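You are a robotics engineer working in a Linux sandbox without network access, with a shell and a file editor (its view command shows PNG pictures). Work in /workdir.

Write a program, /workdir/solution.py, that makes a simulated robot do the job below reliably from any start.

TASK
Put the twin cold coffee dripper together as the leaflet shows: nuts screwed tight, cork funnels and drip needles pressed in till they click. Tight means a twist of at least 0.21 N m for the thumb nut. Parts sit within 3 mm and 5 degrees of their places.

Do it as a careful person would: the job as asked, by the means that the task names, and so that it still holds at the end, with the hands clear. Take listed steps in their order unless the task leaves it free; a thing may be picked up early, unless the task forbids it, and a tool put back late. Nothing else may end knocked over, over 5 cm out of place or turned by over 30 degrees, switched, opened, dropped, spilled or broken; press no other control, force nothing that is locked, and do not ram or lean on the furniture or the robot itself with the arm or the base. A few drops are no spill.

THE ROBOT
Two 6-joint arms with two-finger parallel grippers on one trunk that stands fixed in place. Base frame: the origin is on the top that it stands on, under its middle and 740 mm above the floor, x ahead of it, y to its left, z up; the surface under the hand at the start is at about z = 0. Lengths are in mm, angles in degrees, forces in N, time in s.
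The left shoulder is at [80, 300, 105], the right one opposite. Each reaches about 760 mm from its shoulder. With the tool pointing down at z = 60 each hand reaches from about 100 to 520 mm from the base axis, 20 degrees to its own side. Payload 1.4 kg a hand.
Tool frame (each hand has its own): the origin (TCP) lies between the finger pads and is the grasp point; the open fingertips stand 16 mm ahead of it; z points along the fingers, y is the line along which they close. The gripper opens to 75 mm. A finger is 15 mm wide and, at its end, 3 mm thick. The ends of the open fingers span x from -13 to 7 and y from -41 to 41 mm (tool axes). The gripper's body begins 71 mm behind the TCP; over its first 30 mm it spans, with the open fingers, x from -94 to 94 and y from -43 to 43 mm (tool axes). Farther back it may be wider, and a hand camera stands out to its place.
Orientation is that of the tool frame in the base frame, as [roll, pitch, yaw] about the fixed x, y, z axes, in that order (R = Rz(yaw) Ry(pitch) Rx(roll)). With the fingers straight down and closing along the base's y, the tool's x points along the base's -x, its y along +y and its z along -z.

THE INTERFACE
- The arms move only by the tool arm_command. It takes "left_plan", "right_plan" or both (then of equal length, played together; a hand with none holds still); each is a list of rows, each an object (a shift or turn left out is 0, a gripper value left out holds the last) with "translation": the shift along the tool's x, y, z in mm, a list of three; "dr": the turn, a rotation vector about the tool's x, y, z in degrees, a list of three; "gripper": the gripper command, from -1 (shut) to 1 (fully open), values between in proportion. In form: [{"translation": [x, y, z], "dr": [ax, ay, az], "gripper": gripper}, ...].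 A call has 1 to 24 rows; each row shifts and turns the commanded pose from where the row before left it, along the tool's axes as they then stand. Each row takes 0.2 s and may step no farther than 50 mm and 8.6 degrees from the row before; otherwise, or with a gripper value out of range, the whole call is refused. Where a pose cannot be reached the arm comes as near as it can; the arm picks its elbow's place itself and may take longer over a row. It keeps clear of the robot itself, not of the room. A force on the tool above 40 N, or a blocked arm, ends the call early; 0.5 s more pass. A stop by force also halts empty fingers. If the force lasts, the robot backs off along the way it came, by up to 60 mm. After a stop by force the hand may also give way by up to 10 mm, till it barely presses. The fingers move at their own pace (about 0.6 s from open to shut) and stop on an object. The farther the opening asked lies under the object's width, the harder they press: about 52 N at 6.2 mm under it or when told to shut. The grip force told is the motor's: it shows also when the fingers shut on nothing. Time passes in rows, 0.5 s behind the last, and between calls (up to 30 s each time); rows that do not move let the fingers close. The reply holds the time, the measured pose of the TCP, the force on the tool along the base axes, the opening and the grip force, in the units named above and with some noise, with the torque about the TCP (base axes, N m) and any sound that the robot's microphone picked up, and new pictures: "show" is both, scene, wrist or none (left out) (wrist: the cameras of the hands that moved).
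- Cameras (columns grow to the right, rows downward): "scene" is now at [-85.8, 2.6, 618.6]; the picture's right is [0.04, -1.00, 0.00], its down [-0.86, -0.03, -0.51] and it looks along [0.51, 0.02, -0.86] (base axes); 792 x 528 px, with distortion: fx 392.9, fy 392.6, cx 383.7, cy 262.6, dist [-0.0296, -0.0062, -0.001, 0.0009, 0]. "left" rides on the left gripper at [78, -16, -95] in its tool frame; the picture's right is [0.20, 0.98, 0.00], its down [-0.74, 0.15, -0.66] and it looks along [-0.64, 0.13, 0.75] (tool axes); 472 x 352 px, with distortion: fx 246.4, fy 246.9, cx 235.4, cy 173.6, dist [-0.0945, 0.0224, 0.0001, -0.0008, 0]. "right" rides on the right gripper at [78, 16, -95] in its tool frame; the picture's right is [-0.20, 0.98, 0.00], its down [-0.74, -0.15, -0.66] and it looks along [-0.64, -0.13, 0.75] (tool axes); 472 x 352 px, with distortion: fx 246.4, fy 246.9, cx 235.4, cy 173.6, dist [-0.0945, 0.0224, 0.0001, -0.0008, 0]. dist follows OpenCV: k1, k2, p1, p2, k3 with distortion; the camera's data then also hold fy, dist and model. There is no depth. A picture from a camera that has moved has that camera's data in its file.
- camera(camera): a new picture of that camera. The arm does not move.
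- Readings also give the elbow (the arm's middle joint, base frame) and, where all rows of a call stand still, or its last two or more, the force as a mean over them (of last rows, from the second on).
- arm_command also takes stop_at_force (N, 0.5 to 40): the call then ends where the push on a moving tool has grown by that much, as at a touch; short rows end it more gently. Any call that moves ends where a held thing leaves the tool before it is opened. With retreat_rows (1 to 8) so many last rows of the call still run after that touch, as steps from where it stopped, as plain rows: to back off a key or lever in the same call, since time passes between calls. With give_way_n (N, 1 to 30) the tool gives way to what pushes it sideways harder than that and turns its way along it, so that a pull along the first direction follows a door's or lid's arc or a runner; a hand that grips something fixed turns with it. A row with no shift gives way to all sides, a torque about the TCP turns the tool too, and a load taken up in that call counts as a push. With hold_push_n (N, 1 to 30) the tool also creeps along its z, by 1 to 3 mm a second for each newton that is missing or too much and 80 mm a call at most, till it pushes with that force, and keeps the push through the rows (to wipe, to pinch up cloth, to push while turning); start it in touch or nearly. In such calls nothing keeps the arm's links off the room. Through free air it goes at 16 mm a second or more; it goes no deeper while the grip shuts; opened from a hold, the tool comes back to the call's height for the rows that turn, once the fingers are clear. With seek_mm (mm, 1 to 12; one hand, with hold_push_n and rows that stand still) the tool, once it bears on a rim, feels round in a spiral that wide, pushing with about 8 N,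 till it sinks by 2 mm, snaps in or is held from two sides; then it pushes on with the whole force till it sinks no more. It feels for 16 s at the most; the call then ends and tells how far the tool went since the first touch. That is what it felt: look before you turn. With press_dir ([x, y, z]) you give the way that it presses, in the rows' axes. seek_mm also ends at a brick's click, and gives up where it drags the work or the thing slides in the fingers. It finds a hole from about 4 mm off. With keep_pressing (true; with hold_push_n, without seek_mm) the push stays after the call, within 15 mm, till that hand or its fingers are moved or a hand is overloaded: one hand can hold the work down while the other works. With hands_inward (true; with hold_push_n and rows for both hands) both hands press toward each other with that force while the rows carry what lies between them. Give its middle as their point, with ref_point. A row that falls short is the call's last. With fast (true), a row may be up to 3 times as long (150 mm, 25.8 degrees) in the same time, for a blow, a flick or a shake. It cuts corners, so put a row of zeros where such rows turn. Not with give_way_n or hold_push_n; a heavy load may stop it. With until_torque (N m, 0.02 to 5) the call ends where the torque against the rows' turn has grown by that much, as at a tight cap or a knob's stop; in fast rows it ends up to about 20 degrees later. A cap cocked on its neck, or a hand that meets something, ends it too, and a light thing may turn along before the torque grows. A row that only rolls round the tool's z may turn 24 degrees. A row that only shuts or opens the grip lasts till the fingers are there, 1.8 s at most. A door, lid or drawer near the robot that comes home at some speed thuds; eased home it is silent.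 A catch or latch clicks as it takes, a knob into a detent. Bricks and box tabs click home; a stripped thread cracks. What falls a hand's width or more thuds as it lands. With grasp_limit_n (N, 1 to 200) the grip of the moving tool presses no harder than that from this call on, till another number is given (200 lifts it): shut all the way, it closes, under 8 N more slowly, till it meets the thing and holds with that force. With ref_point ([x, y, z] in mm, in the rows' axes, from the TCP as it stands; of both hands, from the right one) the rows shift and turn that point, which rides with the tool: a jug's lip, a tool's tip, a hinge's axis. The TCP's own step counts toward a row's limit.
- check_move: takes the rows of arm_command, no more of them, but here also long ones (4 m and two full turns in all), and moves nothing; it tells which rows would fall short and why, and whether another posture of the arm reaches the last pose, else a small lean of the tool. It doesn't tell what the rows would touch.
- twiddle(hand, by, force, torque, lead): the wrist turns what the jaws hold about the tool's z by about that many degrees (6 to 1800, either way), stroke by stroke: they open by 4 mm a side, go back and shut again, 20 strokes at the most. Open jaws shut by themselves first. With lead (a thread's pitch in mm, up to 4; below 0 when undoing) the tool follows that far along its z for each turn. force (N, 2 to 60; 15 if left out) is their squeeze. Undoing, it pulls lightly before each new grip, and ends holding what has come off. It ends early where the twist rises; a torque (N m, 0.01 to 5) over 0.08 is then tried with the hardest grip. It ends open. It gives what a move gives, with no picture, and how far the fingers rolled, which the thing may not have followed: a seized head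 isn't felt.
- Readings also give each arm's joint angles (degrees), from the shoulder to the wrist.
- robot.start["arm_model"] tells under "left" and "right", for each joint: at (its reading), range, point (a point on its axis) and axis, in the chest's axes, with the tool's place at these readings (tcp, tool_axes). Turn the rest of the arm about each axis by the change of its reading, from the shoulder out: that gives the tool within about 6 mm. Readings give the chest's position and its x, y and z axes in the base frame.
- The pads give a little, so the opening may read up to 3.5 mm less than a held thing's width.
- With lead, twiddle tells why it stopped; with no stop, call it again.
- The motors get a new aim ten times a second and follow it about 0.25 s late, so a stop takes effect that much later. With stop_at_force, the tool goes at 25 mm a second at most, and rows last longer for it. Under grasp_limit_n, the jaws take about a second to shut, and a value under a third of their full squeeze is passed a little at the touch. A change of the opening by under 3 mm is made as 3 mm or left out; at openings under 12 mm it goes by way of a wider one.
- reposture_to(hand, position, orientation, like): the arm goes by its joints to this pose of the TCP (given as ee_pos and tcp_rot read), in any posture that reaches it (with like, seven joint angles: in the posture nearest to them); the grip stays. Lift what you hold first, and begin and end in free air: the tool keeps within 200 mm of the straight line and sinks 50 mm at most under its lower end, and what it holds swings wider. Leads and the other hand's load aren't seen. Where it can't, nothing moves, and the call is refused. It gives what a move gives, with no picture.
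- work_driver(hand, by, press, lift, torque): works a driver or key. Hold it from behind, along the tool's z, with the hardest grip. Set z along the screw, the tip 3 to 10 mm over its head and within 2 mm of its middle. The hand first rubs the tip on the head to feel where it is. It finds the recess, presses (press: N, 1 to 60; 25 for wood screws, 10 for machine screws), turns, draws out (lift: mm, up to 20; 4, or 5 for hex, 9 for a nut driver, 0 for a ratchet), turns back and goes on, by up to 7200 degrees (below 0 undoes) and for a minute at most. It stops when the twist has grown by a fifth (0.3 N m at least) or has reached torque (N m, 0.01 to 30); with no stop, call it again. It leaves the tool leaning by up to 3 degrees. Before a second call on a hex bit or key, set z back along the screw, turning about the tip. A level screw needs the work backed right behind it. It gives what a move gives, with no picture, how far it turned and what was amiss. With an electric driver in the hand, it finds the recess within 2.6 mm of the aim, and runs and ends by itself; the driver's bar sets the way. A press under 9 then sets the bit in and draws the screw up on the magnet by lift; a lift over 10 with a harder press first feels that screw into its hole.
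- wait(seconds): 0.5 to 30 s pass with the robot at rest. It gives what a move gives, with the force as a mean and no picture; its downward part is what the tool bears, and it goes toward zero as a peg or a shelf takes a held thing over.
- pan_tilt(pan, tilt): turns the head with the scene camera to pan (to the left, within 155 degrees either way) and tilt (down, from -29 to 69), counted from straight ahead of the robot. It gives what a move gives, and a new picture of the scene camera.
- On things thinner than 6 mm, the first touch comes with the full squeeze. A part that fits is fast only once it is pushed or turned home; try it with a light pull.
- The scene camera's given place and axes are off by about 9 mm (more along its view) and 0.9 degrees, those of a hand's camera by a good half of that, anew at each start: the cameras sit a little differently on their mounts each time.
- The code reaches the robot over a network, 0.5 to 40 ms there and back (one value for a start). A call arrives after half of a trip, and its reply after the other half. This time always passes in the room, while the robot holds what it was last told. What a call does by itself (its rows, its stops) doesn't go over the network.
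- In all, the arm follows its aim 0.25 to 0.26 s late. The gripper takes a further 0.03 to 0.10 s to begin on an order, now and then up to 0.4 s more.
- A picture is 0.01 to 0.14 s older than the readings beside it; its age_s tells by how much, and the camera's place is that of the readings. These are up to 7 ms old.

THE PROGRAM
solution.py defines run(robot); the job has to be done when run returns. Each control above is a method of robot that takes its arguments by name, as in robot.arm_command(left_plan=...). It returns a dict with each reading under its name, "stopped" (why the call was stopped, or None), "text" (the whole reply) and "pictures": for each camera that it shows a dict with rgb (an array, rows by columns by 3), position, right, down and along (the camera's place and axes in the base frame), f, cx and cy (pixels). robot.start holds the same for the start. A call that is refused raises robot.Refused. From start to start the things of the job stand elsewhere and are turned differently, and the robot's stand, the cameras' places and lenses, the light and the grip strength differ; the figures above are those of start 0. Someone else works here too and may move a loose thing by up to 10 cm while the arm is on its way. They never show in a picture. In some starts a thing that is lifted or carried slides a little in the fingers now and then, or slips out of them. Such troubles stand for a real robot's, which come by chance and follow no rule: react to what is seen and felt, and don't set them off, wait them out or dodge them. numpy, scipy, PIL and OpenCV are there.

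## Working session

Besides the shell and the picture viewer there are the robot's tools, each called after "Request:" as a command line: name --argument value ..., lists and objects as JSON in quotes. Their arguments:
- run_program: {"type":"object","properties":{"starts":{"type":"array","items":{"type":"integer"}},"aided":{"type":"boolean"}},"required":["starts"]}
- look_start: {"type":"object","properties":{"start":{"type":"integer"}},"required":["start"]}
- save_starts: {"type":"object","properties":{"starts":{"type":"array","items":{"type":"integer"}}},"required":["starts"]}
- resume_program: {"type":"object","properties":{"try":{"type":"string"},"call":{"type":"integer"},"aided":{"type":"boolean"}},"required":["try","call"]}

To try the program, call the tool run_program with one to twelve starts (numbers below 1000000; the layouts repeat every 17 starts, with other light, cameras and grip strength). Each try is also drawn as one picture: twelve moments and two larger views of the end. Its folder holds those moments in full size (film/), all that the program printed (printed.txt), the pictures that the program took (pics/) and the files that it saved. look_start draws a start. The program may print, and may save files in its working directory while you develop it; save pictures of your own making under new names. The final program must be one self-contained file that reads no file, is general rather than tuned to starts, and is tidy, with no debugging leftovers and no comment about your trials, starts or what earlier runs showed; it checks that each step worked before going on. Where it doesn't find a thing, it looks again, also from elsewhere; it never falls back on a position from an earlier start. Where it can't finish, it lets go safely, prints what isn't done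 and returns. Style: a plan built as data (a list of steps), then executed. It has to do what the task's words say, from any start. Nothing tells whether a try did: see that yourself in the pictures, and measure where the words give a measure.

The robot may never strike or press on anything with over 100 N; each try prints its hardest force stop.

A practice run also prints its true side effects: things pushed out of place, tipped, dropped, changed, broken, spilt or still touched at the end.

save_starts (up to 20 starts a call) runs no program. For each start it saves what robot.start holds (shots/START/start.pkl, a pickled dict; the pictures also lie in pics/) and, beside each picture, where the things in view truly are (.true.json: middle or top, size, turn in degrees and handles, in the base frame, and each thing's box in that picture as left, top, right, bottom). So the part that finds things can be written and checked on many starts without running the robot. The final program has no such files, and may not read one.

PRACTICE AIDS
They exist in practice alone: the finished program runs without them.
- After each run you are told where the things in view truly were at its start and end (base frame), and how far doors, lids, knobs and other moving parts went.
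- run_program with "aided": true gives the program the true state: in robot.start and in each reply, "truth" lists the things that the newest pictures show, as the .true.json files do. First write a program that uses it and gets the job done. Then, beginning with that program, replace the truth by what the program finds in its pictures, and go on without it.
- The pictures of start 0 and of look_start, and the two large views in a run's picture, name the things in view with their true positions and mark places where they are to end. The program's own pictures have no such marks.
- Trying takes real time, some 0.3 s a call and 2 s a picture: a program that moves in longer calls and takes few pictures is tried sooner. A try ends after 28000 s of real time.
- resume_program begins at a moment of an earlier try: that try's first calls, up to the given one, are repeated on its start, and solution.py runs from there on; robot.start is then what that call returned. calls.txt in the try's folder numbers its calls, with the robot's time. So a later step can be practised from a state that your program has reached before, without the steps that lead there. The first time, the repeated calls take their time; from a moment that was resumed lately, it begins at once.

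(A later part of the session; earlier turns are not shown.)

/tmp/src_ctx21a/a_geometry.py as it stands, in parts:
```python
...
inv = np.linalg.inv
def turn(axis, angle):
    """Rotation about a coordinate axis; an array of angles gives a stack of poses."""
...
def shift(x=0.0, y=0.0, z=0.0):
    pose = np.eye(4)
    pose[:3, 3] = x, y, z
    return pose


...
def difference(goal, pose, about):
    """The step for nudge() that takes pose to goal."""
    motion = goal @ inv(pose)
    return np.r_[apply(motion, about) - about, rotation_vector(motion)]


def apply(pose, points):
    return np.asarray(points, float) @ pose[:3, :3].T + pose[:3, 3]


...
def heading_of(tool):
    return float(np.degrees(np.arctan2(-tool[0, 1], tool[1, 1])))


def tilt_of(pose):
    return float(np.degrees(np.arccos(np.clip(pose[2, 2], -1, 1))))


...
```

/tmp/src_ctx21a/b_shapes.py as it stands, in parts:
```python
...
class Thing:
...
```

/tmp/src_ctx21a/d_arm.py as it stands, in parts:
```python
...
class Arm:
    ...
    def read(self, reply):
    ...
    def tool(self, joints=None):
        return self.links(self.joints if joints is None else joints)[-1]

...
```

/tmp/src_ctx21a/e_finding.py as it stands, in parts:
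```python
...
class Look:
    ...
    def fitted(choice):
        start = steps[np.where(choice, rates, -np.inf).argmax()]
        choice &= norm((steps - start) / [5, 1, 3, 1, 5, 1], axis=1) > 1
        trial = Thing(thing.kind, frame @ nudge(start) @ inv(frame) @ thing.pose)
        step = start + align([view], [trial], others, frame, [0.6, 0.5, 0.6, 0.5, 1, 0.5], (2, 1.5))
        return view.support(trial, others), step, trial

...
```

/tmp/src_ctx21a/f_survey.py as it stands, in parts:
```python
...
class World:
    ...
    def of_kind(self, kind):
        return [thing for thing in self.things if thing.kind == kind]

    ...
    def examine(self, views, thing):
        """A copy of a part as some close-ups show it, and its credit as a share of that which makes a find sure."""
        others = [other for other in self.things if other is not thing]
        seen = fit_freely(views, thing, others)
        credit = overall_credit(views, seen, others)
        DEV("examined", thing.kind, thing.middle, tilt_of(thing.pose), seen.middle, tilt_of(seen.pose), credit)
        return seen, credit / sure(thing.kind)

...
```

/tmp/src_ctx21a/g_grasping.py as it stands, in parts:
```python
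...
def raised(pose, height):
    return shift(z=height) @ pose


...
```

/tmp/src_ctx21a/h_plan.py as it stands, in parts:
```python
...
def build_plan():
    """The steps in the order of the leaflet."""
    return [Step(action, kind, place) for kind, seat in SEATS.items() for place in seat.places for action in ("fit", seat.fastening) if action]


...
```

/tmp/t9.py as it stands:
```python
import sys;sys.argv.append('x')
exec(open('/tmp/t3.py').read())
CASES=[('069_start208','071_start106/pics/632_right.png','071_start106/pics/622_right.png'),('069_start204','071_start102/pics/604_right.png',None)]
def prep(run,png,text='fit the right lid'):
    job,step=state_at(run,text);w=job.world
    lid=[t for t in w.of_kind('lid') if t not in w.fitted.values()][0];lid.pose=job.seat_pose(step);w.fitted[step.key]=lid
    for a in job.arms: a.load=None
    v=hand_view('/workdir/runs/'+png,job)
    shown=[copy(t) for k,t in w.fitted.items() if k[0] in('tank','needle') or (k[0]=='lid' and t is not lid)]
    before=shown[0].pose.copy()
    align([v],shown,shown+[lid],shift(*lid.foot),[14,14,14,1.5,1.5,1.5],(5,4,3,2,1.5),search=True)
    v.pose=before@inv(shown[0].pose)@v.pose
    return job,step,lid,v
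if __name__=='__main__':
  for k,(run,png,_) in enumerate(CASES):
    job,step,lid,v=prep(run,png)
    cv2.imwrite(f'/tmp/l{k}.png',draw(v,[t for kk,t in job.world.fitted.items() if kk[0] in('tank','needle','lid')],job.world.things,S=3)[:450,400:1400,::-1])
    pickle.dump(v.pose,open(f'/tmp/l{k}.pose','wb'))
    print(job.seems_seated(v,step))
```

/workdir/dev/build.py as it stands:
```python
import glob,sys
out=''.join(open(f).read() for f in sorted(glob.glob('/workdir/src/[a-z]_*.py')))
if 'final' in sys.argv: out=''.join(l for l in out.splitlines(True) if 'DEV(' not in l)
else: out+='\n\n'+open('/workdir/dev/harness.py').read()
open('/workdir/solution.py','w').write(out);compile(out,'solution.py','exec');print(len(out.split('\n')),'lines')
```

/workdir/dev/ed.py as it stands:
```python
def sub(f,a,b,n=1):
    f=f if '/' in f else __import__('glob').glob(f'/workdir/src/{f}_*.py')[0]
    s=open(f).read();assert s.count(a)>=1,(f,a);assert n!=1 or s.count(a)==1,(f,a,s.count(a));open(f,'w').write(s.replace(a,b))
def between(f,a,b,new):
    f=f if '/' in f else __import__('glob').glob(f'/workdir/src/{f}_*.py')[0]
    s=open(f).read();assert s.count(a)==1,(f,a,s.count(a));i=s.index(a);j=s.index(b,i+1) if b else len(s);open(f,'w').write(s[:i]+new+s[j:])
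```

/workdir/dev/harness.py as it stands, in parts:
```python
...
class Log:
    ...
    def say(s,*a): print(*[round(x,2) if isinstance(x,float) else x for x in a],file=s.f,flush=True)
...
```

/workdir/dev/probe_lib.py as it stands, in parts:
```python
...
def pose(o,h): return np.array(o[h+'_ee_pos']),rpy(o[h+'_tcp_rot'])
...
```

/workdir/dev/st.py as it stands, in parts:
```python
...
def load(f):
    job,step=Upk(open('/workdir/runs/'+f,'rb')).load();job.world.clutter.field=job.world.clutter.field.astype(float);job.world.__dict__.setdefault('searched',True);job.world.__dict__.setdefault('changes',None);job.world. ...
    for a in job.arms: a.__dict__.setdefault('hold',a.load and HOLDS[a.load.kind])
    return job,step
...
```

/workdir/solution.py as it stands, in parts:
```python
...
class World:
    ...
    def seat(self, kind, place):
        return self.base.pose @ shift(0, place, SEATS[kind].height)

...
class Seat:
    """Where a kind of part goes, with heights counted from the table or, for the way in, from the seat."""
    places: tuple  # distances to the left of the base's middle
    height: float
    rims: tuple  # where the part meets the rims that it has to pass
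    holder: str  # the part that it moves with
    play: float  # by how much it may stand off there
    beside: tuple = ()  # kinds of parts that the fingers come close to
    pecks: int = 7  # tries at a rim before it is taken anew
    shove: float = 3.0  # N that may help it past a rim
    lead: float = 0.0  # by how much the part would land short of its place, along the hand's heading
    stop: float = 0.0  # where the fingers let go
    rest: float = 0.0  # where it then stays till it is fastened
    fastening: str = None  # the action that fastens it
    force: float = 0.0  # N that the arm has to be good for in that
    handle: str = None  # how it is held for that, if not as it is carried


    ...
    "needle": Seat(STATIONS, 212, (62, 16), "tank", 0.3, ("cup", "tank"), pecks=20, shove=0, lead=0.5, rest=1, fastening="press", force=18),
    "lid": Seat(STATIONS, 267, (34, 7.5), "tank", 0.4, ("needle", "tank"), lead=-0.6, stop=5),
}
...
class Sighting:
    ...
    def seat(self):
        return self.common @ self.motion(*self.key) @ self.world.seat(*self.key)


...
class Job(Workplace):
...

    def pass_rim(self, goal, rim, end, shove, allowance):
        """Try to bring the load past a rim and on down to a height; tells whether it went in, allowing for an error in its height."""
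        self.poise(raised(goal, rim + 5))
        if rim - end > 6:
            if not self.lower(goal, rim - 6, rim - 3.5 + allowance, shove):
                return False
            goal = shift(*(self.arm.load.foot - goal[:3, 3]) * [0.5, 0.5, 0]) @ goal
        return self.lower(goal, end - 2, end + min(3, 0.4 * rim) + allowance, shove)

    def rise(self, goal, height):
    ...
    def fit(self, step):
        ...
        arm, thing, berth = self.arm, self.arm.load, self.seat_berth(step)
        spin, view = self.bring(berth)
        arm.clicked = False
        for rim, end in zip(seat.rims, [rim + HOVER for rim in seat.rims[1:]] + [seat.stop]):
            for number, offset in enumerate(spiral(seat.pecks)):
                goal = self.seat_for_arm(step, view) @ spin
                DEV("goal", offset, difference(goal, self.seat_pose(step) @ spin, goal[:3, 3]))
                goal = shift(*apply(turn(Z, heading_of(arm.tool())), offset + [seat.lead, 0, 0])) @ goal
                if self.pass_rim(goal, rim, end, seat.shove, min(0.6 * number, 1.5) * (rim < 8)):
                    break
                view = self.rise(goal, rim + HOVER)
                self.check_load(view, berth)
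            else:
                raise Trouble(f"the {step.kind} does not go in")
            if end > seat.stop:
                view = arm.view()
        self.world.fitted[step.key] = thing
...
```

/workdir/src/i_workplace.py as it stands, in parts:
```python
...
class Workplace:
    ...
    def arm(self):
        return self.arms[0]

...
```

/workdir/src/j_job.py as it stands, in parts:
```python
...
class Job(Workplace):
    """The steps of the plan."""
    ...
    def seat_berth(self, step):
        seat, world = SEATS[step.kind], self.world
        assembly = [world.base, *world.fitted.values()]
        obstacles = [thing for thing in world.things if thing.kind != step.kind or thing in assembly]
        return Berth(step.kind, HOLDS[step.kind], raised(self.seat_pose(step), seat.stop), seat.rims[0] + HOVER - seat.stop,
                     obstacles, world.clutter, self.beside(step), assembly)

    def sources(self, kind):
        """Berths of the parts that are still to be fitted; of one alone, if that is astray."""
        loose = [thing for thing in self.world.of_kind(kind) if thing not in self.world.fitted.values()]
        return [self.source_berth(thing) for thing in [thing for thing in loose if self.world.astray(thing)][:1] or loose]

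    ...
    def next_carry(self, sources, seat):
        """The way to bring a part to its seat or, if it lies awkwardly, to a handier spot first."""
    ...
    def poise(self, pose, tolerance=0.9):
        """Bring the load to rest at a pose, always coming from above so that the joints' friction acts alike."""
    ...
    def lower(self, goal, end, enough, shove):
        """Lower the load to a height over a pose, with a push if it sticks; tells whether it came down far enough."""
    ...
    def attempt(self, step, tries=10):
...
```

```bash
cd /workdir; d=$(ls -d runs/* | tail -1); echo $d; grep -v -E "^  #|^poise|^settle|^route|^inhand|^free" $d/log.txt | cut -c1-210
```

```text
runs/072_start208
TROUBLE fit the left lid Can't pickle <function bad at 0x7f8c248ff100>: import of module '<run_path>' failed CRASH Traceback (most recent call last):
  File "solution.py", line 2740, in attempt
    DEV("step", self, step)
    ~~~^^^^^^^^^^^^^^^^^^^^
  File "solution.py", line 2824, in DEV
    job,step=a;f=f'state_{LOG.n}.pkl';c=job.world.clutter;c.field=c.field.astype(np.float16);Pk(open(f,'wb')).dump((job,step));c.field=c.field.astype(float)
                                                                                             ~~~~~~~~~~~~~~~~~~~~~^^^^^^^^^^^^
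_pickle.PicklingError: Can't pickle <function bad at 0x7f8c248ff100>: import of module '<run_path>' failed

TROUBLE fit the left lid Can't pickle <function bad at 0x7f8c248ff100>: import of module '<run_path>' failed CRASH Traceback (most recent call last):
  File "solution.py", line 2740, in attempt
    DEV("step", self, step)
    ~~~^^^^^^^^^^^^^^^^^^^^
  File "solution.py", line 2824, in DEV
    job,step=a;f=f'state_{LOG.n}.pkl';c=job.world.clutter;c.field=c.field.astype(np.float16);Pk(open(f,'wb')).dump((job,step));c.field=c.field.astype(float)
                                                                                             ~~~~~~~~~~~~~~~~~~~~~^^^^^^^^^^^^
_pickle.PicklingError: Can't pickle <function bad at 0x7f8c248ff100>: import of module '<run_path>' failed

TROUBLE fit the left lid Can't pickle <function bad at 0x7f8c248ff100>: import of module '<run_path>' failed CRASH Traceback (most recent call last):
  File "solution.py", line 2740, in attempt
    DEV("step", self, step)
    ~~~^^^^^^^^^^^^^^^^^^^^
  File "solution.py", line 2824, in DEV
    job,step=a;f=f'state_{LOG.n}.pkl';c=job.world.clutter;c.field=c.field.astype(np.float16);Pk(open(f,'wb')).dump((job,step));c.field=c.field.astype(float)
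                                                                                             ~~~~~~~~~~~~~~~~~~~~~^^^^^^^^^^^^
_pickle.PicklingError: Can't pickle <function bad at 0x7f8c248ff100>: import of module '<run_path>' failed

TROUBLE fit the left lid Can't pickle <function bad at 0x7f8c248ff100>: import of module '<run_path>' failed CRASH Traceback (most recent call last):
  File "solution.py", line 2740, in attempt
    DEV("step", self, step)
    ~~~^^^^^^^^^^^^^^^^^^^^
  File "solution.py", line 2824, in DEV
    job,step=a;f=f'state_{LOG.n}.pkl';c=job.world.clutter;c.field=c.field.astype(np.float16);Pk(open(f,'wb')).dump((job,step));c.field=c.field.astype(float)
                                                                                             ~~~~~~~~~~~~~~~~~~~~~^^^^^^^^^^^^
_pickle.PicklingError: Can't pickle <function bad at 0x7f8c248ff100>: import of module '<run_path>' failed

TROUBLE fit the left lid Can't pickle <function bad at 0x7f8c248ff100>: import of module '<run_path>' failed CRASH Traceback (most recent call last):
  File "solution.py", line 2740, in attempt
    DEV("step", self, step)
    ~~~^^^^^^^^^^^^^^^^^^^^
  File "solution.py", line 2824, in DEV
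    job,step=a;f=f'state_{LOG.n}.pkl';c=job.world.clutter;c.field=c.field.astype(np.float16);Pk(open(f,'wb')).dump((job,step));c.field=c.field.astype(float)
                                                                                             ~~~~~~~~~~~~~~~~~~~~~^^^^^^^^^^^^
_pickle.PicklingError: Can't pickle <function bad at 0x7f8c248ff100>: import of module '<run_path>' failed

TROUBLE fit the left lid Can't pickle <function bad at 0x7f8c248ff100>: import of module '<run_path>' failed CRASH Traceback (most recent call last):
  File "solution.py", line 2740, in attempt
    DEV("step", self, step)
    ~~~^^^^^^^^^^^^^^^^^^^^
  File "solution.py", line 2824, in DEV
    job,step=a;f=f'state_{LOG.n}.pkl';c=job.world.clutter;c.field=c.field.astype(np.float16);Pk(open(f,'wb')).dump((job,step));c.field=c.field.astype(float)
                                                                                             ~~~~~~~~~~~~~~~~~~~~~^^^^^^^^^^^^
_pickle.PicklingError: Can't pickle <function bad at 0x7f8c248ff100>: import of module '<run_path>' failed

TROUBLE fit the left lid Can't pickle <function bad at 0x7f8c248ff100>: import of module '<run_path>' failed CRASH Traceback (most recent call last):
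  File "solution.py", line 2740, in attempt
    DEV("step", self, step)
    ~~~^^^^^^^^^^^^^^^^^^^^
  File "solution.py", line 2824, in DEV
    job,step=a;f=f'state_{LOG.n}.pkl';c=job.world.clutter;c.field=c.field.astype(np.float16);Pk(open(f,'wb')).dump((job,step));c.field=c.field.astype(float)
                                                                                             ~~~~~~~~~~~~~~~~~~~~~^^^^^^^^^^^^
_pickle.PicklingError: Can't pickle <function bad at 0x7f8c248ff100>: import of module '<run_path>' failed

TROUBLE fit the left lid Can't pickle <function bad at 0x7f8c248ff100>: import of module '<run_path>' failed CRASH Traceback (most recent call last):
  File "solution.py", line 2740, in attempt
    DEV("step", self, step)
    ~~~^^^^^^^^^^^^^^^^^^^^
  File "solution.py", line 2824, in DEV
    job,step=a;f=f'state_{LOG.n}.pkl';c=job.world.clutter;c.field=c.field.astype(np.float16);Pk(open(f,'wb')).dump((job,step));c.field=c.field.astype(float)
                                                                                             ~~~~~~~~~~~~~~~~~~~~~^^^^^^^^^^^^
_pickle.PicklingError: Can't pickle <function bad at 0x7f8c248ff100>: import of module '<run_path>' failed

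TROUBLE fit the left lid Can't pickle <function bad at 0x7f8c248ff100>: import of module '<run_path>' failed CRASH Traceback (most recent call last):
  File "solution.py", line 2740, in attempt
    DEV("step", self, step)
    ~~~^^^^^^^^^^^^^^^^^^^^
  File "solution.py", line 2824, in DEV
    job,step=a;f=f'state_{LOG.n}.pkl';c=job.world.clutter;c.field=c.field.astype(np.float16);Pk(open(f,'wb')).dump((job,step));c.field=c.field.astype(float)
                                                                                             ~~~~~~~~~~~~~~~~~~~~~^^^^^^^^^^^^
_pickle.PicklingError: Can't pickle <function bad at 0x7f8c248ff100>: import of module '<run_path>' failed

TROUBLE fit the left lid Can't pickle <function bad at 0x7f8c248ff100>: import of module '<run_path>' failed CRASH Traceback (most recent call last):
  File "solution.py", line 2740, in attempt
    DEV("step", self, step)
    ~~~^^^^^^^^^^^^^^^^^^^^
  File "solution.py", line 2824, in DEV
    job,step=a;f=f'state_{LOG.n}.pkl';c=job.world.clutter;c.field=c.field.astype(np.float16);Pk(open(f,'wb')).dump((job,step));c.field=c.field.astype(float)
                                                                                             ~~~~~~~~~~~~~~~~~~~~~^^^^^^^^^^^^
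_pickle.PicklingError: Can't pickle <function bad at 0x7f8c248ff100>: import of module '<run_path>' failed

CRASH Traceback (most recent call last):
  File "solution.py", line 2839, in run
    if conf.get('exp'): exec(open('/workdir/dev/'+conf['exp']).read(),dict(globals(),job=job,step=step))
                        ~~~~^^^^^^^^^^^^^^^^^^^^^^^^^^^^^^^^^^^^^^^^^^^^^^^^^^^^^^^^^^^^^^^^^^^^^^^^^^^^
  File "<string>", line 11, in <module>
  File "solution.py", line 2740, in attempt
    DEV("step", self, step)
    ~~~^^^^^^^^^^^^^^^^^^^^
  File "solution.py", line 2824, in DEV
    job,step=a;f=f'state_{LOG.n}.pkl';c=job.world.clutter;c.field=c.field.astype(np.float16);Pk(open(f,'wb')).dump((job,step));c.field=c.field.astype(float)
                                                                                             ~~~~~~~~~~~~~~~~~~~~~^^^^^^^^^^^^
_pickle.PicklingError: Can't pickle <function bad at 0x7f8c248ff100>: import of module '<run_path>' failed

FINAL []
END sim 1240.5 real 23 cpu 2 rss 105
```

```bash
cd /workdir && cat > dev/exp_lid.py <<'E'
conf=eval(open('/workdir/dev/conf.txt').read())
plan=build_plan();plan=plan[plan.index(step):]
good=Job.pass_rim
for st,(ahead,aside) in zip(plan,conf['offs']):
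    def bad(self,goal,rim,end,shove,allowance,ahead=ahead,aside=aside):
        if rim>10: return good(self,goal,rim,end,shove,allowance)
        Job.pass_rim=good
        goal=shift(*apply(turn(Z,heading_of(self.arm.tool())),np.array([ahead,aside,0])))@goal
        self.poise(raised(goal,rim+5));self.lower(goal,7,9,0);LOG.say('NOTE misplaced')
        return True
    Job.pass_rim=bad
    job.attempt(st,3)
E
echo "{'resume':['069_start208/state_552.pkl'],'exp':'exp_lid.py','offs':[(2.2,0),(2.4,0)]}" > dev/conf.txt; python3 dev/build.py
```

```text
2865 lines
```

Request:
resume_program --try "069_start208" --call 552 --aided true

```text
start 208: the program ran to its end; ended at 1249 s after 17 calls; force stops 0; side effects: none; picture: runs/073_start208/film.png
truly, at the start (base frame, mm): dripper shelf middle [245.0, -80.0, 17.0], turned -90.0 degrees; dripper leg middle [490.0, -30.0, 76.0], turned -90.0 degrees; coffee flask middle [274.0, 268.0, 36.0], turned 177.0 degrees; grounds cup middle [497.0, 208.0, 34.0], turned -56.0 degrees; mesh filter middle [482.0, 76.0, 30.0], turned -47.0 degrees; water tank middle [660.0, 225.0, 48.0], turned 151.0 degrees; tank lid middle [389.0, 198.0, 8.0], turned 87.0 degrees; dripper leg middle [490.0, -130.0, 76.0], turned -90.0 degrees; coffee flask middle [167.0, -215.0, 36.0], turned 7.0 degrees; grounds cup middle [380.0, -333.0, 34.0], turned -174.0 degrees; mesh filter middle [668.0, -372.0, 30.0], turned 4.0 degrees; water tank middle [479.0, -393.0, 48.0], turned 137.0 degrees; tank lid middle [482.0, -277.0, 8.0], turned 91.0 degrees; cork funnel middle [147.0, 57.0, 8.0], turned -114.0 degrees; thumb nut middle [148.0, 136.0, 8.0], turned -143.0 degrees; drip needle middle [230.0, -267.0, 52.0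], turned 90.0 degrees
truly, at the end (base frame, mm): dripper shelf middle [371.0, -80.0, 131.0], turned -90.0 degrees; dripper leg middle [370.0, -195.0, 80.0], turned -91.0 degrees; coffee flask middle [371.0, -130.0, 55.0], turned 154.0 degrees; grounds cup middle [372.0, -130.0, 152.0], turned -148.0 degrees; water tank middle [372.0, -130.0, 226.0], turned 89.0 degrees; tank lid middle [389.0, 198.0, 8.0], turned 87.0 degrees; dripper leg middle [370.0, 35.0, 80.0], turned -91.0 degrees; coffee flask middle [371.0, -31.0, 55.0], turned 27.0 degrees; grounds cup middle [371.0, -30.0, 152.0], turned -125.0 degrees; water tank middle [372.0, -30.0, 226.0], turned -144.0 degrees; tank lid middle [374.0, -293.0, 8.0], turned 88.0 degrees; cork funnel middle [371.0, -31.0, 92.0], turned -97.0 degrees; thumb nut middle [370.0, 35.0, 144.0], turned -177.0 degrees; drip needle middle [372.0, -30.0, 256.0], turned 110.0 degrees; cork funnel middle [371.0, -130.0, 92.0], turned -153.0 degrees; thumb nut middle [370.0, -195.0, 144.0], turned 36.0 degrees
CRASH world)
                    ~~~~~~~^^^^^^^^^^^^^^^^^^^^^^^^^^^^^^^^^^^^^^^^^^^^^^^^
  File "solution.py", line 1442, in __init__
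    view.pose, view.masked = earlier.pose, view.masked | earlier.masked
                             ^^^^^^^^^^^^
AttributeError: 'NoneType' object has no attribute 'pose'
```

```bash
cd /workdir; d=$(ls -d runs/* | tail -1); echo $d; grep -v -E "^  #|^poise|^settle|^route|^inhand|^free|^locate|^goal|pic v" $d/log.txt | cut -c1-190 | head -150
```

```text
runs/073_start208
STEP fit the left lid state_552.pkl sim 0 real 0
TROUBLE fit the left lid 'NoneType' object has no attribute 'pose' CRASH Traceback (most recent call last):
  File "solution.py", line 2741, in attempt
    return getattr(self, step.action)(step)
           ~~~~~~~~~~~~~~~~~~~~~~~~~~^^^^^^
  File "solution.py", line 2510, in fit
    self.fetch(step)
    ~~~~~~~~~~^^^^^^
  File "solution.py", line 2281, in fetch
    self.search()
    ~~~~~~~~~~~^^
  File "solution.py", line 2133, in search
    world.changes = Changes(zip(world.overviews, self.head.sweep()), world)
                    ~~~~~~~^^^^^^^^^^^^^^^^^^^^^^^^^^^^^^^^^^^^^^^^^^^^^^^^
  File "solution.py", line 1442, in __init__
    view.pose, view.masked = earlier.pose, view.masked | earlier.masked
                             ^^^^^^^^^^^^
AttributeError: 'NoneType' object has no attribute 'pose'

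STEP fit the left lid state_559.pkl sim 1235.3 real 17
TROUBLE fit the left lid 'NoneType' object has no attribute 'pose' CRASH Traceback (most recent call last):
  File "solution.py", line 2741, in attempt
    return getattr(self, step.action)(step)
           ~~~~~~~~~~~~~~~~~~~~~~~~~~^^^^^^
  File "solution.py", line 2510, in fit
    self.fetch(step)
    ~~~~~~~~~~^^^^^^
  File "solution.py", line 2281, in fetch
    self.search()
    ~~~~~~~~~~~^^
  File "solution.py", line 2133, in search
    world.changes = Changes(zip(world.overviews, self.head.sweep()), world)
                    ~~~~~~~^^^^^^^^^^^^^^^^^^^^^^^^^^^^^^^^^^^^^^^^^^^^^^^^
  File "solution.py", line 1442, in __init__
    view.pose, view.masked = earlier.pose, view.masked | earlier.masked
                             ^^^^^^^^^^^^
AttributeError: 'NoneType' object has no attribute 'pose'

STEP fit the left lid state_565.pkl sim 1243.3 real 28
TROUBLE fit the left lid 'NoneType' object has no attribute 'pose' CRASH Traceback (most recent call last):
  File "solution.py", line 2741, in attempt
    return getattr(self, step.action)(step)
           ~~~~~~~~~~~~~~~~~~~~~~~~~~^^^^^^
  File "solution.py", line 2510, in fit
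    self.fetch(step)
    ~~~~~~~~~~^^^^^^
  File "solution.py", line 2281, in fetch
    self.search()
    ~~~~~~~~~~~^^
  File "solution.py", line 2133, in search
    world.changes = Changes(zip(world.overviews, self.head.sweep()), world)
                    ~~~~~~~^^^^^^^^^^^^^^^^^^^^^^^^^^^^^^^^^^^^^^^^^^^^^^^^
  File "solution.py", line 1442, in __init__
    view.pose, view.masked = earlier.pose, view.masked | earlier.masked
                             ^^^^^^^^^^^^
AttributeError: 'NoneType' object has no attribute 'pose'

CRASH Traceback (most recent call last):
  File "solution.py", line 2839, in run
    if conf.get('exp'): exec(open('/workdir/dev/'+conf['exp']).read(),dict(globals(),job=job,step=step))
                        ~~~~^^^^^^^^^^^^^^^^^^^^^^^^^^^^^^^^^^^^^^^^^^^^^^^^^^^^^^^^^^^^^^^^^^^^^^^^^^^^
  File "<string>", line 12, in <module>
  File "solution.py", line 2741, in attempt
    return getattr(self, step.action)(step)
           ~~~~~~~~~~~~~~~~~~~~~~~~~~^^^^^^
  File "solution.py", line 2510, in fit
    self.fetch(step)
    ~~~~~~~~~~^^^^^^
  File "solution.py", line 2281, in fetch
    self.search()
    ~~~~~~~~~~~^^
  File "solution.py", line 2133, in search
    world.changes = Changes(zip(world.overviews, self.head.sweep()), world)
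                    ~~~~~~~^^^^^^^^^^^^^^^^^^^^^^^^^^^^^^^^^^^^^^^^^^^^^^^^
  File "solution.py", line 1442, in __init__
    view.pose, view.masked = earlier.pose, view.masked | earlier.masked
                             ^^^^^^^^^^^^
AttributeError: 'NoneType' object has no attribute 'pose'

FINAL [('shelf', [371.0, -80.0, 131.0], 0), ('leg', [370.0, -195.0, 80.0], 0), ('flask', [371.0, -130.0, 55.0], 0), ('cup', [372.0, -130.0, 152.0], 0), ('tank', [372.0, -130.0, 226.0], 0), (
END sim 1249.0 real 38 cpu 2 rss 190
```

```bash
cd /workdir && export OMP_NUM_THREADS=1 OPENBLAS_NUM_THREADS=1; python3 - <<'E'
s=open('dev/exp_lid.py').read()
s=s.replace("good=Job.pass_rim\n","""good=Job.pass_rim
w=job.world;w.searched=True;w.lost_kinds=set();w.fallen_kinds=set()
if len(w.of_kind('lid'))<2: w.things.append(Thing('lid',shift(374,-292,0)))
""")
open('dev/exp_lid.py','w').write(s)
E
cat > /tmp/t11.py <<'E'
__name__='x'
exec(open('/tmp/t9.py').read())
job,step=load('069_start208/state_552.pkl');w=job.world
print([(t.foot,tilt_of(t.pose)) for t in w.of_kind('lid')],w.searched,w.lost_kinds,job.arm.name,job.arm.load,len(job.way_out))
job,step,lid,v=prep(*CASES[0][:2]);w=job.world
seen,credit=w.examine([v],lid);print('examine',difference(seen.pose,lid.pose,lid.middle),credit)
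del w.fitted[step.key];lid.pose=seen.pose
t=time.time();c=job.next_carry(job.sources('lid'),job.seat_berth(step));print(c.merit,c.arm.name,c.target.pose[:3,3],180-tilt_of(c.grasp),heading_of(lid.pose@c.grasp),c.source.lift,time.time()-t)
E
timeout 60 python3 /tmp/t11.py
```

```text
[(array([384.53, 203.86,  -0.  ]), 0.0)] False {'flask', 'filter', 'lid'} right None 0
examine [-2.87 -1.56  5.02  4.03 -8.93  0.  ] 0.7601622122329772
45.74176610607955 right [240. 200.   0.] 35.0 29.803083344050318 44.0 0.33706045150756836
```

Request:
resume_program --try "069_start208" --call 552 --aided true

```text
start 208: the program ran to its end; ended at 1297 s after 41 calls; force stops 0; side effects: none; picture: runs/074_start208/film.png
truly, at the start (base frame, mm): dripper shelf middle [245.0, -80.0, 17.0], turned -90.0 degrees; dripper leg middle [490.0, -30.0, 76.0], turned -90.0 degrees; coffee flask middle [274.0, 268.0, 36.0], turned 177.0 degrees; grounds cup middle [497.0, 208.0, 34.0], turned -56.0 degrees; mesh filter middle [482.0, 76.0, 30.0], turned -47.0 degrees; water tank middle [660.0, 225.0, 48.0], turned 151.0 degrees; tank lid middle [389.0, 198.0, 8.0], turned 87.0 degrees; dripper leg middle [490.0, -130.0, 76.0], turned -90.0 degrees; coffee flask middle [167.0, -215.0, 36.0], turned 7.0 degrees; grounds cup middle [380.0, -333.0, 34.0], turned -174.0 degrees; mesh filter middle [668.0, -372.0, 30.0], turned 4.0 degrees; water tank middle [479.0, -393.0, 48.0], turned 137.0 degrees; tank lid middle [482.0, -277.0, 8.0], turned 91.0 degrees; cork funnel middle [147.0, 57.0, 8.0], turned -114.0 degrees; thumb nut middle [148.0, 136.0, 8.0], turned -143.0 degrees; drip needle middle [230.0, -267.0, 52.0], turned 90.0 degrees
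truly, at the end (base frame, mm): dripper shelf middle [371.0, -80.0, 131.0], turned -90.0 degrees; dripper leg middle [370.0, -195.0, 80.0], turned -91.0 degrees; coffee flask middle [371.0, -130.0, 55.0], turned 154.0 degrees; grounds cup middle [372.0, -130.0, 152.0], turned -148.0 degrees; water tank middle [372.0, -130.0, 226.0], turned 89.0 degrees; tank lid middle [371.0, -30.0, 275.0], turned 67.0 degrees; dripper leg middle [370.0, 35.0, 80.0], turned -91.0 degrees; coffee flask middle [371.0, -31.0, 55.0], turned 27.0 degrees; grounds cup middle [371.0, -30.0, 152.0], turned -125.0 degrees; water tank middle [372.0, -30.0, 226.0], turned -144.0 degrees; tank lid middle [372.0, -129.0, 275.0], turned 88.0 degrees; cork funnel middle [371.0, -31.0, 92.0], turned -97.0 degrees; thumb nut middle [370.0, 35.0, 144.0], turned -177.0 degrees; drip needle middle [372.0, -30.0, 256.0], turned 110.0 degrees; cork funnel middle [371.0, -130.0, 92.0], turned -153.0 degrees; thumb nut middle [370.0, -195.0, 144.0], turned 36.0 degrees
```

```bash
cd /workdir; d=$(ls -d runs/* | tail -1); echo $d; grep -v -E "^  #|^poise|^settle|^route|^inhand|^free|^locate|^goal|pic v" $d/log.txt | cut -c1-190 | head -150
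```

```text
runs/074_start208
STEP fit the left lid state_552.pkl sim 0 real 0
take lid [384.53 203.86  -0.  ] right 56.23 42.0 60.0 to [369.21 -21.81 272.  ] 0.0
review lid [384.53 203.86  -0.  ] [0.29 1.59 0.  ] 0.79
review lid [384.81 205.45  -0.  ] [-3.08  0.11  0.  ] 0.72
pinpoint [ 2.3   3.07 -2.08]
   truth lid [389.0, 198.0, 8.0] [0.0, 16.0] tilt 0 yaw 87.0 | believed-true [-4.97 10.63] -2.1 tilt 0.0
gripped 54.7 [-1.73 -1.36 -0.95  0.18 -0.   -0.01]
   truth lid [348.0, 139.0, 104.0] [96.0, 113.0] tilt 1 yaw 87.0 | believed-true [-1.72  8.84] -0.6 tilt 0.8
bring 29.37 39.88
   truth lid [341.0, -51.0, 342.0] [328.0, 355.0] tilt 9 yaw 68.0 | believed-true [0.54 7.32] 5.1 tilt 9.1
   truth lid [368.0, -30.0, 322.0] [314.0, 330.0] tilt 0 yaw 67.0 | believed-true [-0.29  7.35] -1.4 tilt 0.3
lower [-0.04 -0.57 27.65 -0.21  0.21 -0.14] 28 30.5
lower [-0.72  0.45 14.92 -0.21  0.22  0.06] 15.5 20.5
lower [ 0.34 -0.31  6.58  0.13 -0.1  -0.07] 7 9
NOTE misplaced
VERIFY fit the left lid [-0.25 -0.39 -0.21 -0.26 -0.4   0.  ] 0.76 0.76
   truth lid [371.0, -30.0, 275.0] [267.0, 283.0] tilt 0 yaw 67.0 | believed-true [-1.79  8.19] -0.0 tilt 0.0
STEP fit the right lid state_574.pkl sim 1262.8 real 65
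take lid [ 374. -292.    0.] right 53.25 42.0 40.0 to [ 369.   -121.81  272.  ] 0.0
review lid [ 374. -292.    0.] [0.14 6.02 0.  ] 0.75
review lid [ 374.14 -285.98    0.  ] [0.63 2.21 0.  ] 0.44
pinpoint [ 0.36  0.   -0.43]
   truth lid [374.0, -293.0, 8.0] [0.0, 16.0] tilt 0 yaw 88.0 | believed-true [1.12 9.23] -0.4 tilt 0.0
gripped 53.7 [-0.05 -0.39 -0.81 -0.09 -0.19 -0.01]
   truth lid [315.0, -338.0, 104.0] [95.0, 113.0] tilt 2 yaw 88.0 | believed-true [0.69 7.12] 1.4 tilt 1.4
bring 28.84 39.88
   truth lid [345.0, -151.0, 343.0] [329.0, 357.0] tilt 9 yaw 87.0 | believed-true [-1.23  8.26] 5.3 tilt 9.3
   truth lid [370.0, -131.0, 319.0] [311.0, 327.0] tilt 0 yaw 88.0 | believed-true [-2.14  8.88] -1.1 tilt 0.1
lower [ 0.79  0.54 25.4  -0.5   0.95  0.09] 28 30.5
lower [ 0.84  0.93 13.37 -0.45  0.87  0.09] 15.5 20.5
lower [ 0.03  0.03  6.04 -0.21  0.3  -0.07] 7 9
NOTE misplaced
VERIFY fit the right lid [-0.52 -0.11 -0.04 -0.65 -0.34  0.  ] 0.79 0.8
   truth lid [372.0, -129.0, 275.0] [267.0, 283.0] tilt 0 yaw 88.0 | believed-true [-3.    7.19] -0.0 tilt 0.0
FINAL [('shelf', [371.0, -80.0, 131.0], 0), ('leg', [370.0, -195.0, 80.0], 0), ('flask', [371.0, -130.0, 55.0], 0), ('cup', [372.0, -130.0, 152.0], 0), ('tank', [372.0, -130.0, 226.0], 0), (
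END sim 1297.2 real 129 cpu 6 rss 144
```

```bash
cd /workdir && python3 - <<'E'
exec(open('/workdir/dev/ed.py').read())
sub('h','''    rest: float = 0.0  # where it then stays''','''    lag: float = 3.0  # by how much it may have stayed above that
    rest: float = 0.0  # where it then stays''')
sub('h','lead=-0.6, stop=5),','lead=-0.6, stop=5, lag=1.5),')
sub('j','''    def pass_rim(self, goal, rim, end, shove, allowance):
        """Try to bring the load past a rim and on down to a height; tells whether it went in, allowing for an error in its height."""
        self.poise(raised(goal, rim + 5))
        if rim - end > 6:
            if not self.lower(goal, rim - 6, rim - 3.5 + allowance, shove):
                return False
            goal = shift(*(self.arm.load.foot - goal[:3, 3]) * [0.5, 0.5, 0]) @ goal
        return self.lower(goal, end - 2, end + min(3, 0.4 * rim) + allowance, shove)
''','''    def pass_rim(self, goal, rim, end, seat, allowance):
        """Try to bring the load past a rim and on down to a height; tells whether it went in, allowing for an error in its height."""
        self.poise(raised(goal, rim + 5))
        if rim - end > 6:
            if not self.lower(goal, rim - 6, rim - 3.5 + allowance, seat.shove):
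                return False
            goal = shift(*(self.arm.load.foot - goal[:3, 3]) * [0.5, 0.5, 0]) @ goal
        lag = seat.lag if end == seat.stop else 3
        return self.lower(goal, end - 2, end + min(lag, 0.4 * rim) + allowance, seat.shove)
''')
sub('j','self.pass_rim(goal, rim, end, seat.shove, min(','self.pass_rim(goal, rim, end, seat, min(')
s=open('dev/exp_lid.py').read()
s=s.replace("self.lower(goal,7,9,0)","self.lower(goal,9.5,12,0)").replace("    job.attempt(st,3)\n","    job.attempt(st,3)\n    if 'TROUBLE' in open('log.txt').read(): break\n")
open('dev/exp_lid.py','w').write(s)
E
grep -n "pass_rim" src/*.py; echo "{'resume':['069_start208/state_552.pkl'],'exp':'exp_lid.py','offs':[(4.0,0),(5.0,0)]}" > dev/conf.txt; python3 dev/build.py; python3 -m py_compile solution.py
```

```text
src/j_job.py:326:    def pass_rim(self, goal, rim, end, seat, allowance):
src/j_job.py:356:                if self.pass_rim(goal, rim, end, seat, min(0.6 * number, 1.5) * (rim < 8)):
2867 lines
```

Request:
resume_program --try "069_start208" --call 552 --aided true

```text
start 208: the program ran to its end; ended at 1295 s after 39 calls; force stops 0; side effects: none; picture: runs/075_start208/film.png
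truly, at the start (base frame, mm): dripper shelf middle [245.0, -80.0, 17.0], turned -90.0 degrees; dripper leg middle [490.0, -30.0, 76.0], turned -90.0 degrees; coffee flask middle [274.0, 268.0, 36.0], turned 177.0 degrees; grounds cup middle [497.0, 208.0, 34.0], turned -56.0 degrees; mesh filter middle [482.0, 76.0, 30.0], turned -47.0 degrees; water tank middle [660.0, 225.0, 48.0], turned 151.0 degrees; tank lid middle [389.0, 198.0, 8.0], turned 87.0 degrees; dripper leg middle [490.0, -130.0, 76.0], turned -90.0 degrees; coffee flask middle [167.0, -215.0, 36.0], turned 7.0 degrees; grounds cup middle [380.0, -333.0, 34.0], turned -174.0 degrees; mesh filter middle [668.0, -372.0, 30.0], turned 4.0 degrees; water tank middle [479.0, -393.0, 48.0], turned 137.0 degrees; tank lid middle [482.0, -277.0, 8.0], turned 91.0 degrees; cork funnel middle [147.0, 57.0, 8.0], turned -114.0 degrees; thumb nut middle [148.0, 136.0, 8.0], turned -143.0 degrees; drip needle middle [230.0, -267.0, 52.0], turned 90.0 degrees
truly, at the end (base frame, mm): dripper shelf middle [371.0, -80.0, 131.0], turned -90.0 degrees; dripper leg middle [370.0, -195.0, 80.0], turned -91.0 degrees; coffee flask middle [371.0, -130.0, 55.0], turned 154.0 degrees; grounds cup middle [372.0, -130.0, 152.0], turned -148.0 degrees; water tank middle [371.0, -130.0, 226.0], turned 89.0 degrees; tank lid middle [371.0, -31.0, 275.0], turned 66.0 degrees; dripper leg middle [370.0, 35.0, 80.0], turned -91.0 degrees; coffee flask middle [371.0, -31.0, 55.0], turned 27.0 degrees; grounds cup middle [371.0, -30.0, 152.0], turned -125.0 degrees; water tank middle [372.0, -30.0, 226.0], turned -144.0 degrees; tank lid middle [371.0, -130.0, 275.0], turned 58.0 degrees; cork funnel middle [371.0, -31.0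, 92.0], turned -97.0 degrees; thumb nut middle [370.0, 35.0, 144.0], turned -177.0 degrees; drip needle middle [372.0, -30.0, 256.0], turned 110.0 degrees; cork funnel middle [371.0, -130.0, 92.0], turned -153.0 degrees; thumb nut middle [370.0, -195.0, 144.0], turned 36.0 degrees
```

```bash
cd /workdir; d=$(ls -d runs/* | tail -1); echo $d; grep -v -E "^  #|^poise|^settle|^route|^inhand|^locate|^goal|pic v" $d/log.txt | cut -c1-190 | head -150
```

```text
runs/075_start208
STEP fit the left lid state_552.pkl sim 0 real 0
take lid [384.53 203.86  -0.  ] right 56.23 42.0 60.0 to [369.21 -21.81 272.  ] 0.0
review lid [384.53 203.86  -0.  ] [0.21 1.23 0.  ] 0.78
review lid [384.74 205.08  -0.  ] [-2.23  0.09  0.  ] 0.7
pinpoint [ 2.3   2.94 -1.95]
   truth lid [389.0, 198.0, 8.0] [0.0, 16.0] tilt 0 yaw 87.0 | believed-true [-4.19 10.11] -1.9 tilt 0.0
gripped 54.7 [-1.08  0.64 -0.6  -0.18 -0.01 -0.09]
   truth lid [351.0, 138.0, 103.0] [95.0, 112.0] tilt 1 yaw 87.0 | believed-true [-2.53  8.47] 0.0 tilt 0.9
bring 29.37 39.88
   truth lid [341.0, -51.0, 340.0] [327.0, 354.0] tilt 9 yaw 68.0 | believed-true [0.02 6.84] 5.6 tilt 9.2
   truth lid [368.0, -30.0, 321.0] [313.0, 330.0] tilt 0 yaw 67.0 | believed-true [-0.58  7.12] -0.4 tilt 0.5
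lower [-0.26 -0.11 27.75 -0.29  0.25 -0.05] 28 30.5
lower [-0.21 -0.23 14.94 -0.23  0.17 -0.05] 15.5 20.5
lower [ 0.72 -0.15  6.86 -0.32  0.36 -0.13] 9.5 12
NOTE misplaced
VERIFY fit the left lid [-0.23 -0.11 -0.51 -0.12  0.26  0.  ] 0.71 0.7
   truth lid [371.0, -31.0, 275.0] [267.0, 283.0] tilt 0 yaw 66.0 | believed-true [-1.79  9.19] -0.0 tilt 0.0
STEP fit the right lid state_574.pkl sim 1262.6 real 68
take lid [ 374. -292.    0.] right 53.25 42.0 40.0 to [ 369.   -121.81  272.  ] 0.0
review lid [ 374. -292.    0.] [0.01 6.26 0.  ] 0.74
review lid [ 374.01 -285.74    0.  ] [1.32 2.17 0.  ] 0.43
pinpoint [-0.13 -0.32 -0.17]
   truth lid [374.0, -293.0, 8.0] [0.0, 16.0] tilt 0 yaw 88.0 | believed-true [1.19 9.11] -0.2 tilt 0.0
gripped 53.4 [-0.35  0.38 -0.57 -0.16  0.22 -0.08]
   truth lid [316.0, -339.0, 103.0] [94.0, 112.0] tilt 2 yaw 87.0 | believed-true [0.98 7.9 ] 2.2 tilt 1.6
bring 28.21 9.88
   truth lid [335.0, -139.0, 341.0] [327.0, 354.0] tilt 9 yaw 58.0 | believed-true [1.08 7.39] 6.0 tilt 8.9
   truth lid [367.0, -128.0, 318.0] [310.0, 326.0] tilt 0 yaw 57.0 | believed-true [0.68 6.16] -0.2 tilt 0.4
lower [ 0.04  1.23 24.8  -0.61  0.4  -0.  ] 28 30.5
lower [ 0.35  0.57 12.98 -0.61  0.4  -0.  ] 15.5 20.5
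lower [ 0.03 -0.44  9.91 -0.26  0.39  0.03] 9.5 12
NOTE misplaced
VERIFY fit the right lid [-1.25 -0.96  0.23 -0.03  0.27  0.  ] 0.72 0.7
   truth lid [371.0, -130.0, 275.0] [267.0, 283.0] tilt 0 yaw 58.0 | believed-true [-2.    8.19] -0.0 tilt 0.0
FINAL [('shelf', [371.0, -80.0, 131.0], 0), ('leg', [370.0, -195.0, 80.0], 0), ('flask', [371.0, -130.0, 55.0], 0), ('cup', [372.0, -130.0, 152.0], 0), ('tank', [371.0, -130.0, 226.0], 0), (
END sim 1295.3 real 127 cpu 5 rss 144
```

```bash
cd /workdir && python3 - <<'E'
s=open('dev/exp_lid.py').read()
s=s.replace("        self.poise(raised(goal,rim+5));self.lower(goal,9.5,12,0)","""        F=shift(*goal[:3,3])@turn(Z,heading_of(self.arm.tool()));goal=F@turn(Y,-10)@inv(F)@goal
        self.poise(raised(goal,rim+6));self.lower(goal,4.0,12,0)""")
open('dev/exp_lid.py','w').write(s)
E
cat dev/exp_lid.py; echo "{'resume':['069_start208/state_552.pkl'],'exp':'exp_lid.py','offs':[(4.0,0),(5.5,0)]}" > dev/conf.txt
```

```text
conf=eval(open('/workdir/dev/conf.txt').read())
plan=build_plan();plan=plan[plan.index(step):]
good=Job.pass_rim
w=job.world;w.searched=True;w.lost_kinds=set();w.fallen_kinds=set()
if len(w.of_kind('lid'))<2: w.things.append(Thing('lid',shift(374,-292,0)))
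for st,(ahead,aside) in zip(plan,conf['offs']):
    def bad(self,goal,rim,end,shove,allowance,ahead=ahead,aside=aside):
        if rim>10: return good(self,goal,rim,end,shove,allowance)
        Job.pass_rim=good
        goal=shift(*apply(turn(Z,heading_of(self.arm.tool())),np.array([ahead,aside,0])))@goal
        F=shift(*goal[:3,3])@turn(Z,heading_of(self.arm.tool()));goal=F@turn(Y,-10)@inv(F)@goal
        self.poise(raised(goal,rim+6));self.lower(goal,4.0,12,0);LOG.say('NOTE misplaced')
        return True
    Job.pass_rim=bad
    job.attempt(st,3)
    if 'TROUBLE' in open('log.txt').read(): break
```

Request:
resume_program --try "069_start208" --call 552 --aided true

```text
start 208: the program ran to its end; ended at 1323 s after 49 calls; force stops 0; side effects: none; picture: runs/076_start208/film.png
truly, at the start (base frame, mm): dripper shelf middle [245.0, -80.0, 17.0], turned -90.0 degrees; dripper leg middle [490.0, -30.0, 76.0], turned -90.0 degrees; coffee flask middle [274.0, 268.0, 36.0], turned 177.0 degrees; grounds cup middle [497.0, 208.0, 34.0], turned -56.0 degrees; mesh filter middle [482.0, 76.0, 30.0], turned -47.0 degrees; water tank middle [660.0, 225.0, 48.0], turned 151.0 degrees; tank lid middle [389.0, 198.0, 8.0], turned 87.0 degrees; dripper leg middle [490.0, -130.0, 76.0], turned -90.0 degrees; coffee flask middle [167.0, -215.0, 36.0], turned 7.0 degrees; grounds cup middle [380.0, -333.0, 34.0], turned -174.0 degrees; mesh filter middle [668.0, -372.0, 30.0], turned 4.0 degrees; water tank middle [479.0, -393.0, 48.0], turned 137.0 degrees; tank lid middle [482.0, -277.0, 8.0], turned 91.0 degrees; cork funnel middle [147.0, 57.0, 8.0], turned -114.0 degrees; thumb nut middle [148.0, 136.0, 8.0], turned -143.0 degrees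; drip needle middle [230.0, -267.0, 52.0], turned 90.0 degrees
truly, at the end (base frame, mm): dripper shelf middle [371.0, -80.0, 131.0], turned -90.0 degrees; dripper leg middle [370.0, -195.0, 80.0], turned -91.0 degrees; coffee flask middle [371.0, -130.0, 55.0], turned 154.0 degrees; grounds cup middle [372.0, -130.0, 152.0], turned -148.0 degrees; water tank middle [372.0, -130.0, 226.0], turned 89.0 degrees; tank lid middle [373.0, -30.0, 279.0], turned 68.0 degrees; dripper leg middle [370.0, 35.0, 80.0], turned -91.0 degrees; coffee flask middle [371.0, -31.0, 55.0], turned 27.0 degrees; grounds cup middle [371.0, -30.0, 152.0], turned -125.0 degrees; water tank middle [372.0, -31.0, 226.0], turned -144.0 degrees; tank lid middle [374.0, -129.0, 279.0], turned 88.0 degrees; cork funnel middle [371.0, -31.0, 92.0], turned -97.0 degrees; thumb nut middle [370.0, 35.0, 144.0], turned -177.0 degrees; drip needle middle [372.0, -31.0, 256.0], turned 110.0 degrees; cork funnel middle [371.0, -130.0, 92.0], turned -153.0 degrees; thumb nut middle [370.0, -195.0, 144.0], turned 36.0 degrees
```

```bash
cd /workdir; d=$(ls -d runs/* | tail -1); echo $d; grep -v -E "^  #|^poise|^settle|^route|^inhand|^locate|^goal|pic v" $d/log.txt | cut -c1-190 | head -150
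```

```text
runs/076_start208
STEP fit the left lid state_552.pkl sim 0 real 0
take lid [384.53 203.86  -0.  ] right 56.23 42.0 60.0 to [369.21 -21.81 272.  ] 0.0
review lid [384.53 203.86  -0.  ] [0.19 0.81 0.  ] 0.8
review lid [384.72 204.67  -0.  ] [-2.25  0.8   0.  ] 0.72
pinpoint [ 2.12  2.72 -1.92]
   truth lid [389.0, 198.0, 8.0] [0.0, 16.0] tilt 0 yaw 87.0 | believed-true [-4.41 10.19] -1.9 tilt 0.0
gripped 54.7 [-1.34 -0.24 -0.82 -0.15 -0.11 -0.16]
   truth lid [351.0, 140.0, 106.0] [98.0, 115.0] tilt 1 yaw 87.0 | believed-true [-2.18  8.58] -0.2 tilt 0.7
bring 29.37 39.88
   truth lid [342.0, -51.0, 340.0] [326.0, 354.0] tilt 9 yaw 68.0 | believed-true [-0.07  7.95] 6.1 tilt 9.3
   truth lid [368.0, -30.0, 321.0] [313.0, 329.0] tilt 0 yaw 68.0 | believed-true [0.12 8.15] -0.8 tilt 0.3
lower [ 0.42 -0.77 27.57 -0.18  0.14 -0.14] 28 30.5
lower [ 0.23 -0.66 15.26 -0.12  0.06 -0.14] 15.5 20.5
lower [ 1.19  0.97  7.07  0.28 -0.53  0.28] 4.0 12
NOTE misplaced
VERIFY fit the left lid [ 1.07  1.13  3.4   5.74 -4.49  0.  ] 0.37 0.83
   truth lid [373.0, -30.0, 279.0] [265.0, 292.0] tilt 8 yaw 68.0 | believed-true [-3.79  8.19] 2.0 tilt 0.0
free 0 [369.88 -21.52 277.02] 0.0 116.27 0 0
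free 0 [370.35 -21.14 278.08] 6.9 121.07 0 0
free 0 [370.36 -21.14 278.1 ] 7.03 121.24 0 0
examined lid [369.21 -21.81 275.  ] 0.0 [369.88 -21.52 277.02] 0.0 0.57
   truth lid [373.0, -30.0, 279.0] [265.0, 292.0] tilt 8 yaw 68.0 | believed-true [-3.12  8.48] 4.0 tilt 0.0
INSPECT [ 0.67  0.3   2.02  0.   -0.    0.  ]
STEP fit the right lid state_579.pkl sim 1277.1 real 109
take lid [ 374. -292.    0.] right 53.25 42.0 40.0 to [ 369.   -121.81  272.  ] 0.0
review lid [ 374. -292.    0.] [-0.26  6.81  0.  ] 0.74
review lid [ 373.74 -285.19    0.  ] [1.52 1.73 0.  ] 0.42
pinpoint [-0.05 -0.27 -0.25]
   truth lid [374.0, -293.0, 8.0] [0.0, 16.0] tilt 0 yaw 88.0 | believed-true [1.21 9.26] -0.3 tilt 0.0
gripped 53.7 [-0.14  0.1  -0.55 -0.19 -0.09  0.21]
   truth lid [316.0, -337.0, 106.0] [97.0, 115.0] tilt 2 yaw 87.0 | believed-true [0.5  7.03] 1.7 tilt 1.5
bring 28.84 39.88
   truth lid [343.0, -153.0, 338.0] [324.0, 352.0] tilt 9 yaw 87.0 | believed-true [-1.66  8.96] 6.2 tilt 9.0
   truth lid [370.0, -132.0, 319.0] [311.0, 327.0] tilt 0 yaw 87.0 | believed-true [-1.79  9.07] -0.9 tilt 0.2
lower [-0.58  0.05 28.12 -0.07  0.26  0.12] 28 30.5
lower [-0.25 -0.82 15.1  -0.01  0.18  0.02] 15.5 20.5
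lower [-0.77 -0.41  5.42  0.07 -0.26 -0.06] 4.0 12
NOTE misplaced
VERIFY fit the right lid [ 2.46  1.91  3.96  4.54 -5.8  -0.  ] 0.39 0.77
   truth lid [374.0, -129.0, 279.0] [265.0, 293.0] tilt 9 yaw 88.0 | believed-true [-5.    7.19] 2.0 tilt 0.0
free 0 [ 370.33 -121.16  275.89] 0.0 113.59 0 0
free 0 [ 371.03 -120.52  276.69] 7.19 104.12 0 0
free 0 [ 371.05 -120.5   276.68] 7.32 102.98 0 0
examined lid [ 369.   -121.81  275.  ] 0.0 [ 370.33 -121.16  275.89] 0.0 0.53
   truth lid [374.0, -129.0, 279.0] [265.0, 293.0] tilt 9 yaw 88.0 | believed-true [-3.67  7.84] 2.9 tilt 0.0
INSPECT [ 1.32  0.65  0.89  0.   -0.    0.  ]
FINAL [('shelf', [371.0, -80.0, 131.0], 0), ('leg', [370.0, -195.0, 80.0], 0), ('flask', [371.0, -130.0, 55.0], 0), ('cup', [372.0, -130.0, 152.0], 0), ('tank', [372.0, -130.0, 226.0], 0), (
END sim 1322.8 real 197 cpu 9 rss 146
```

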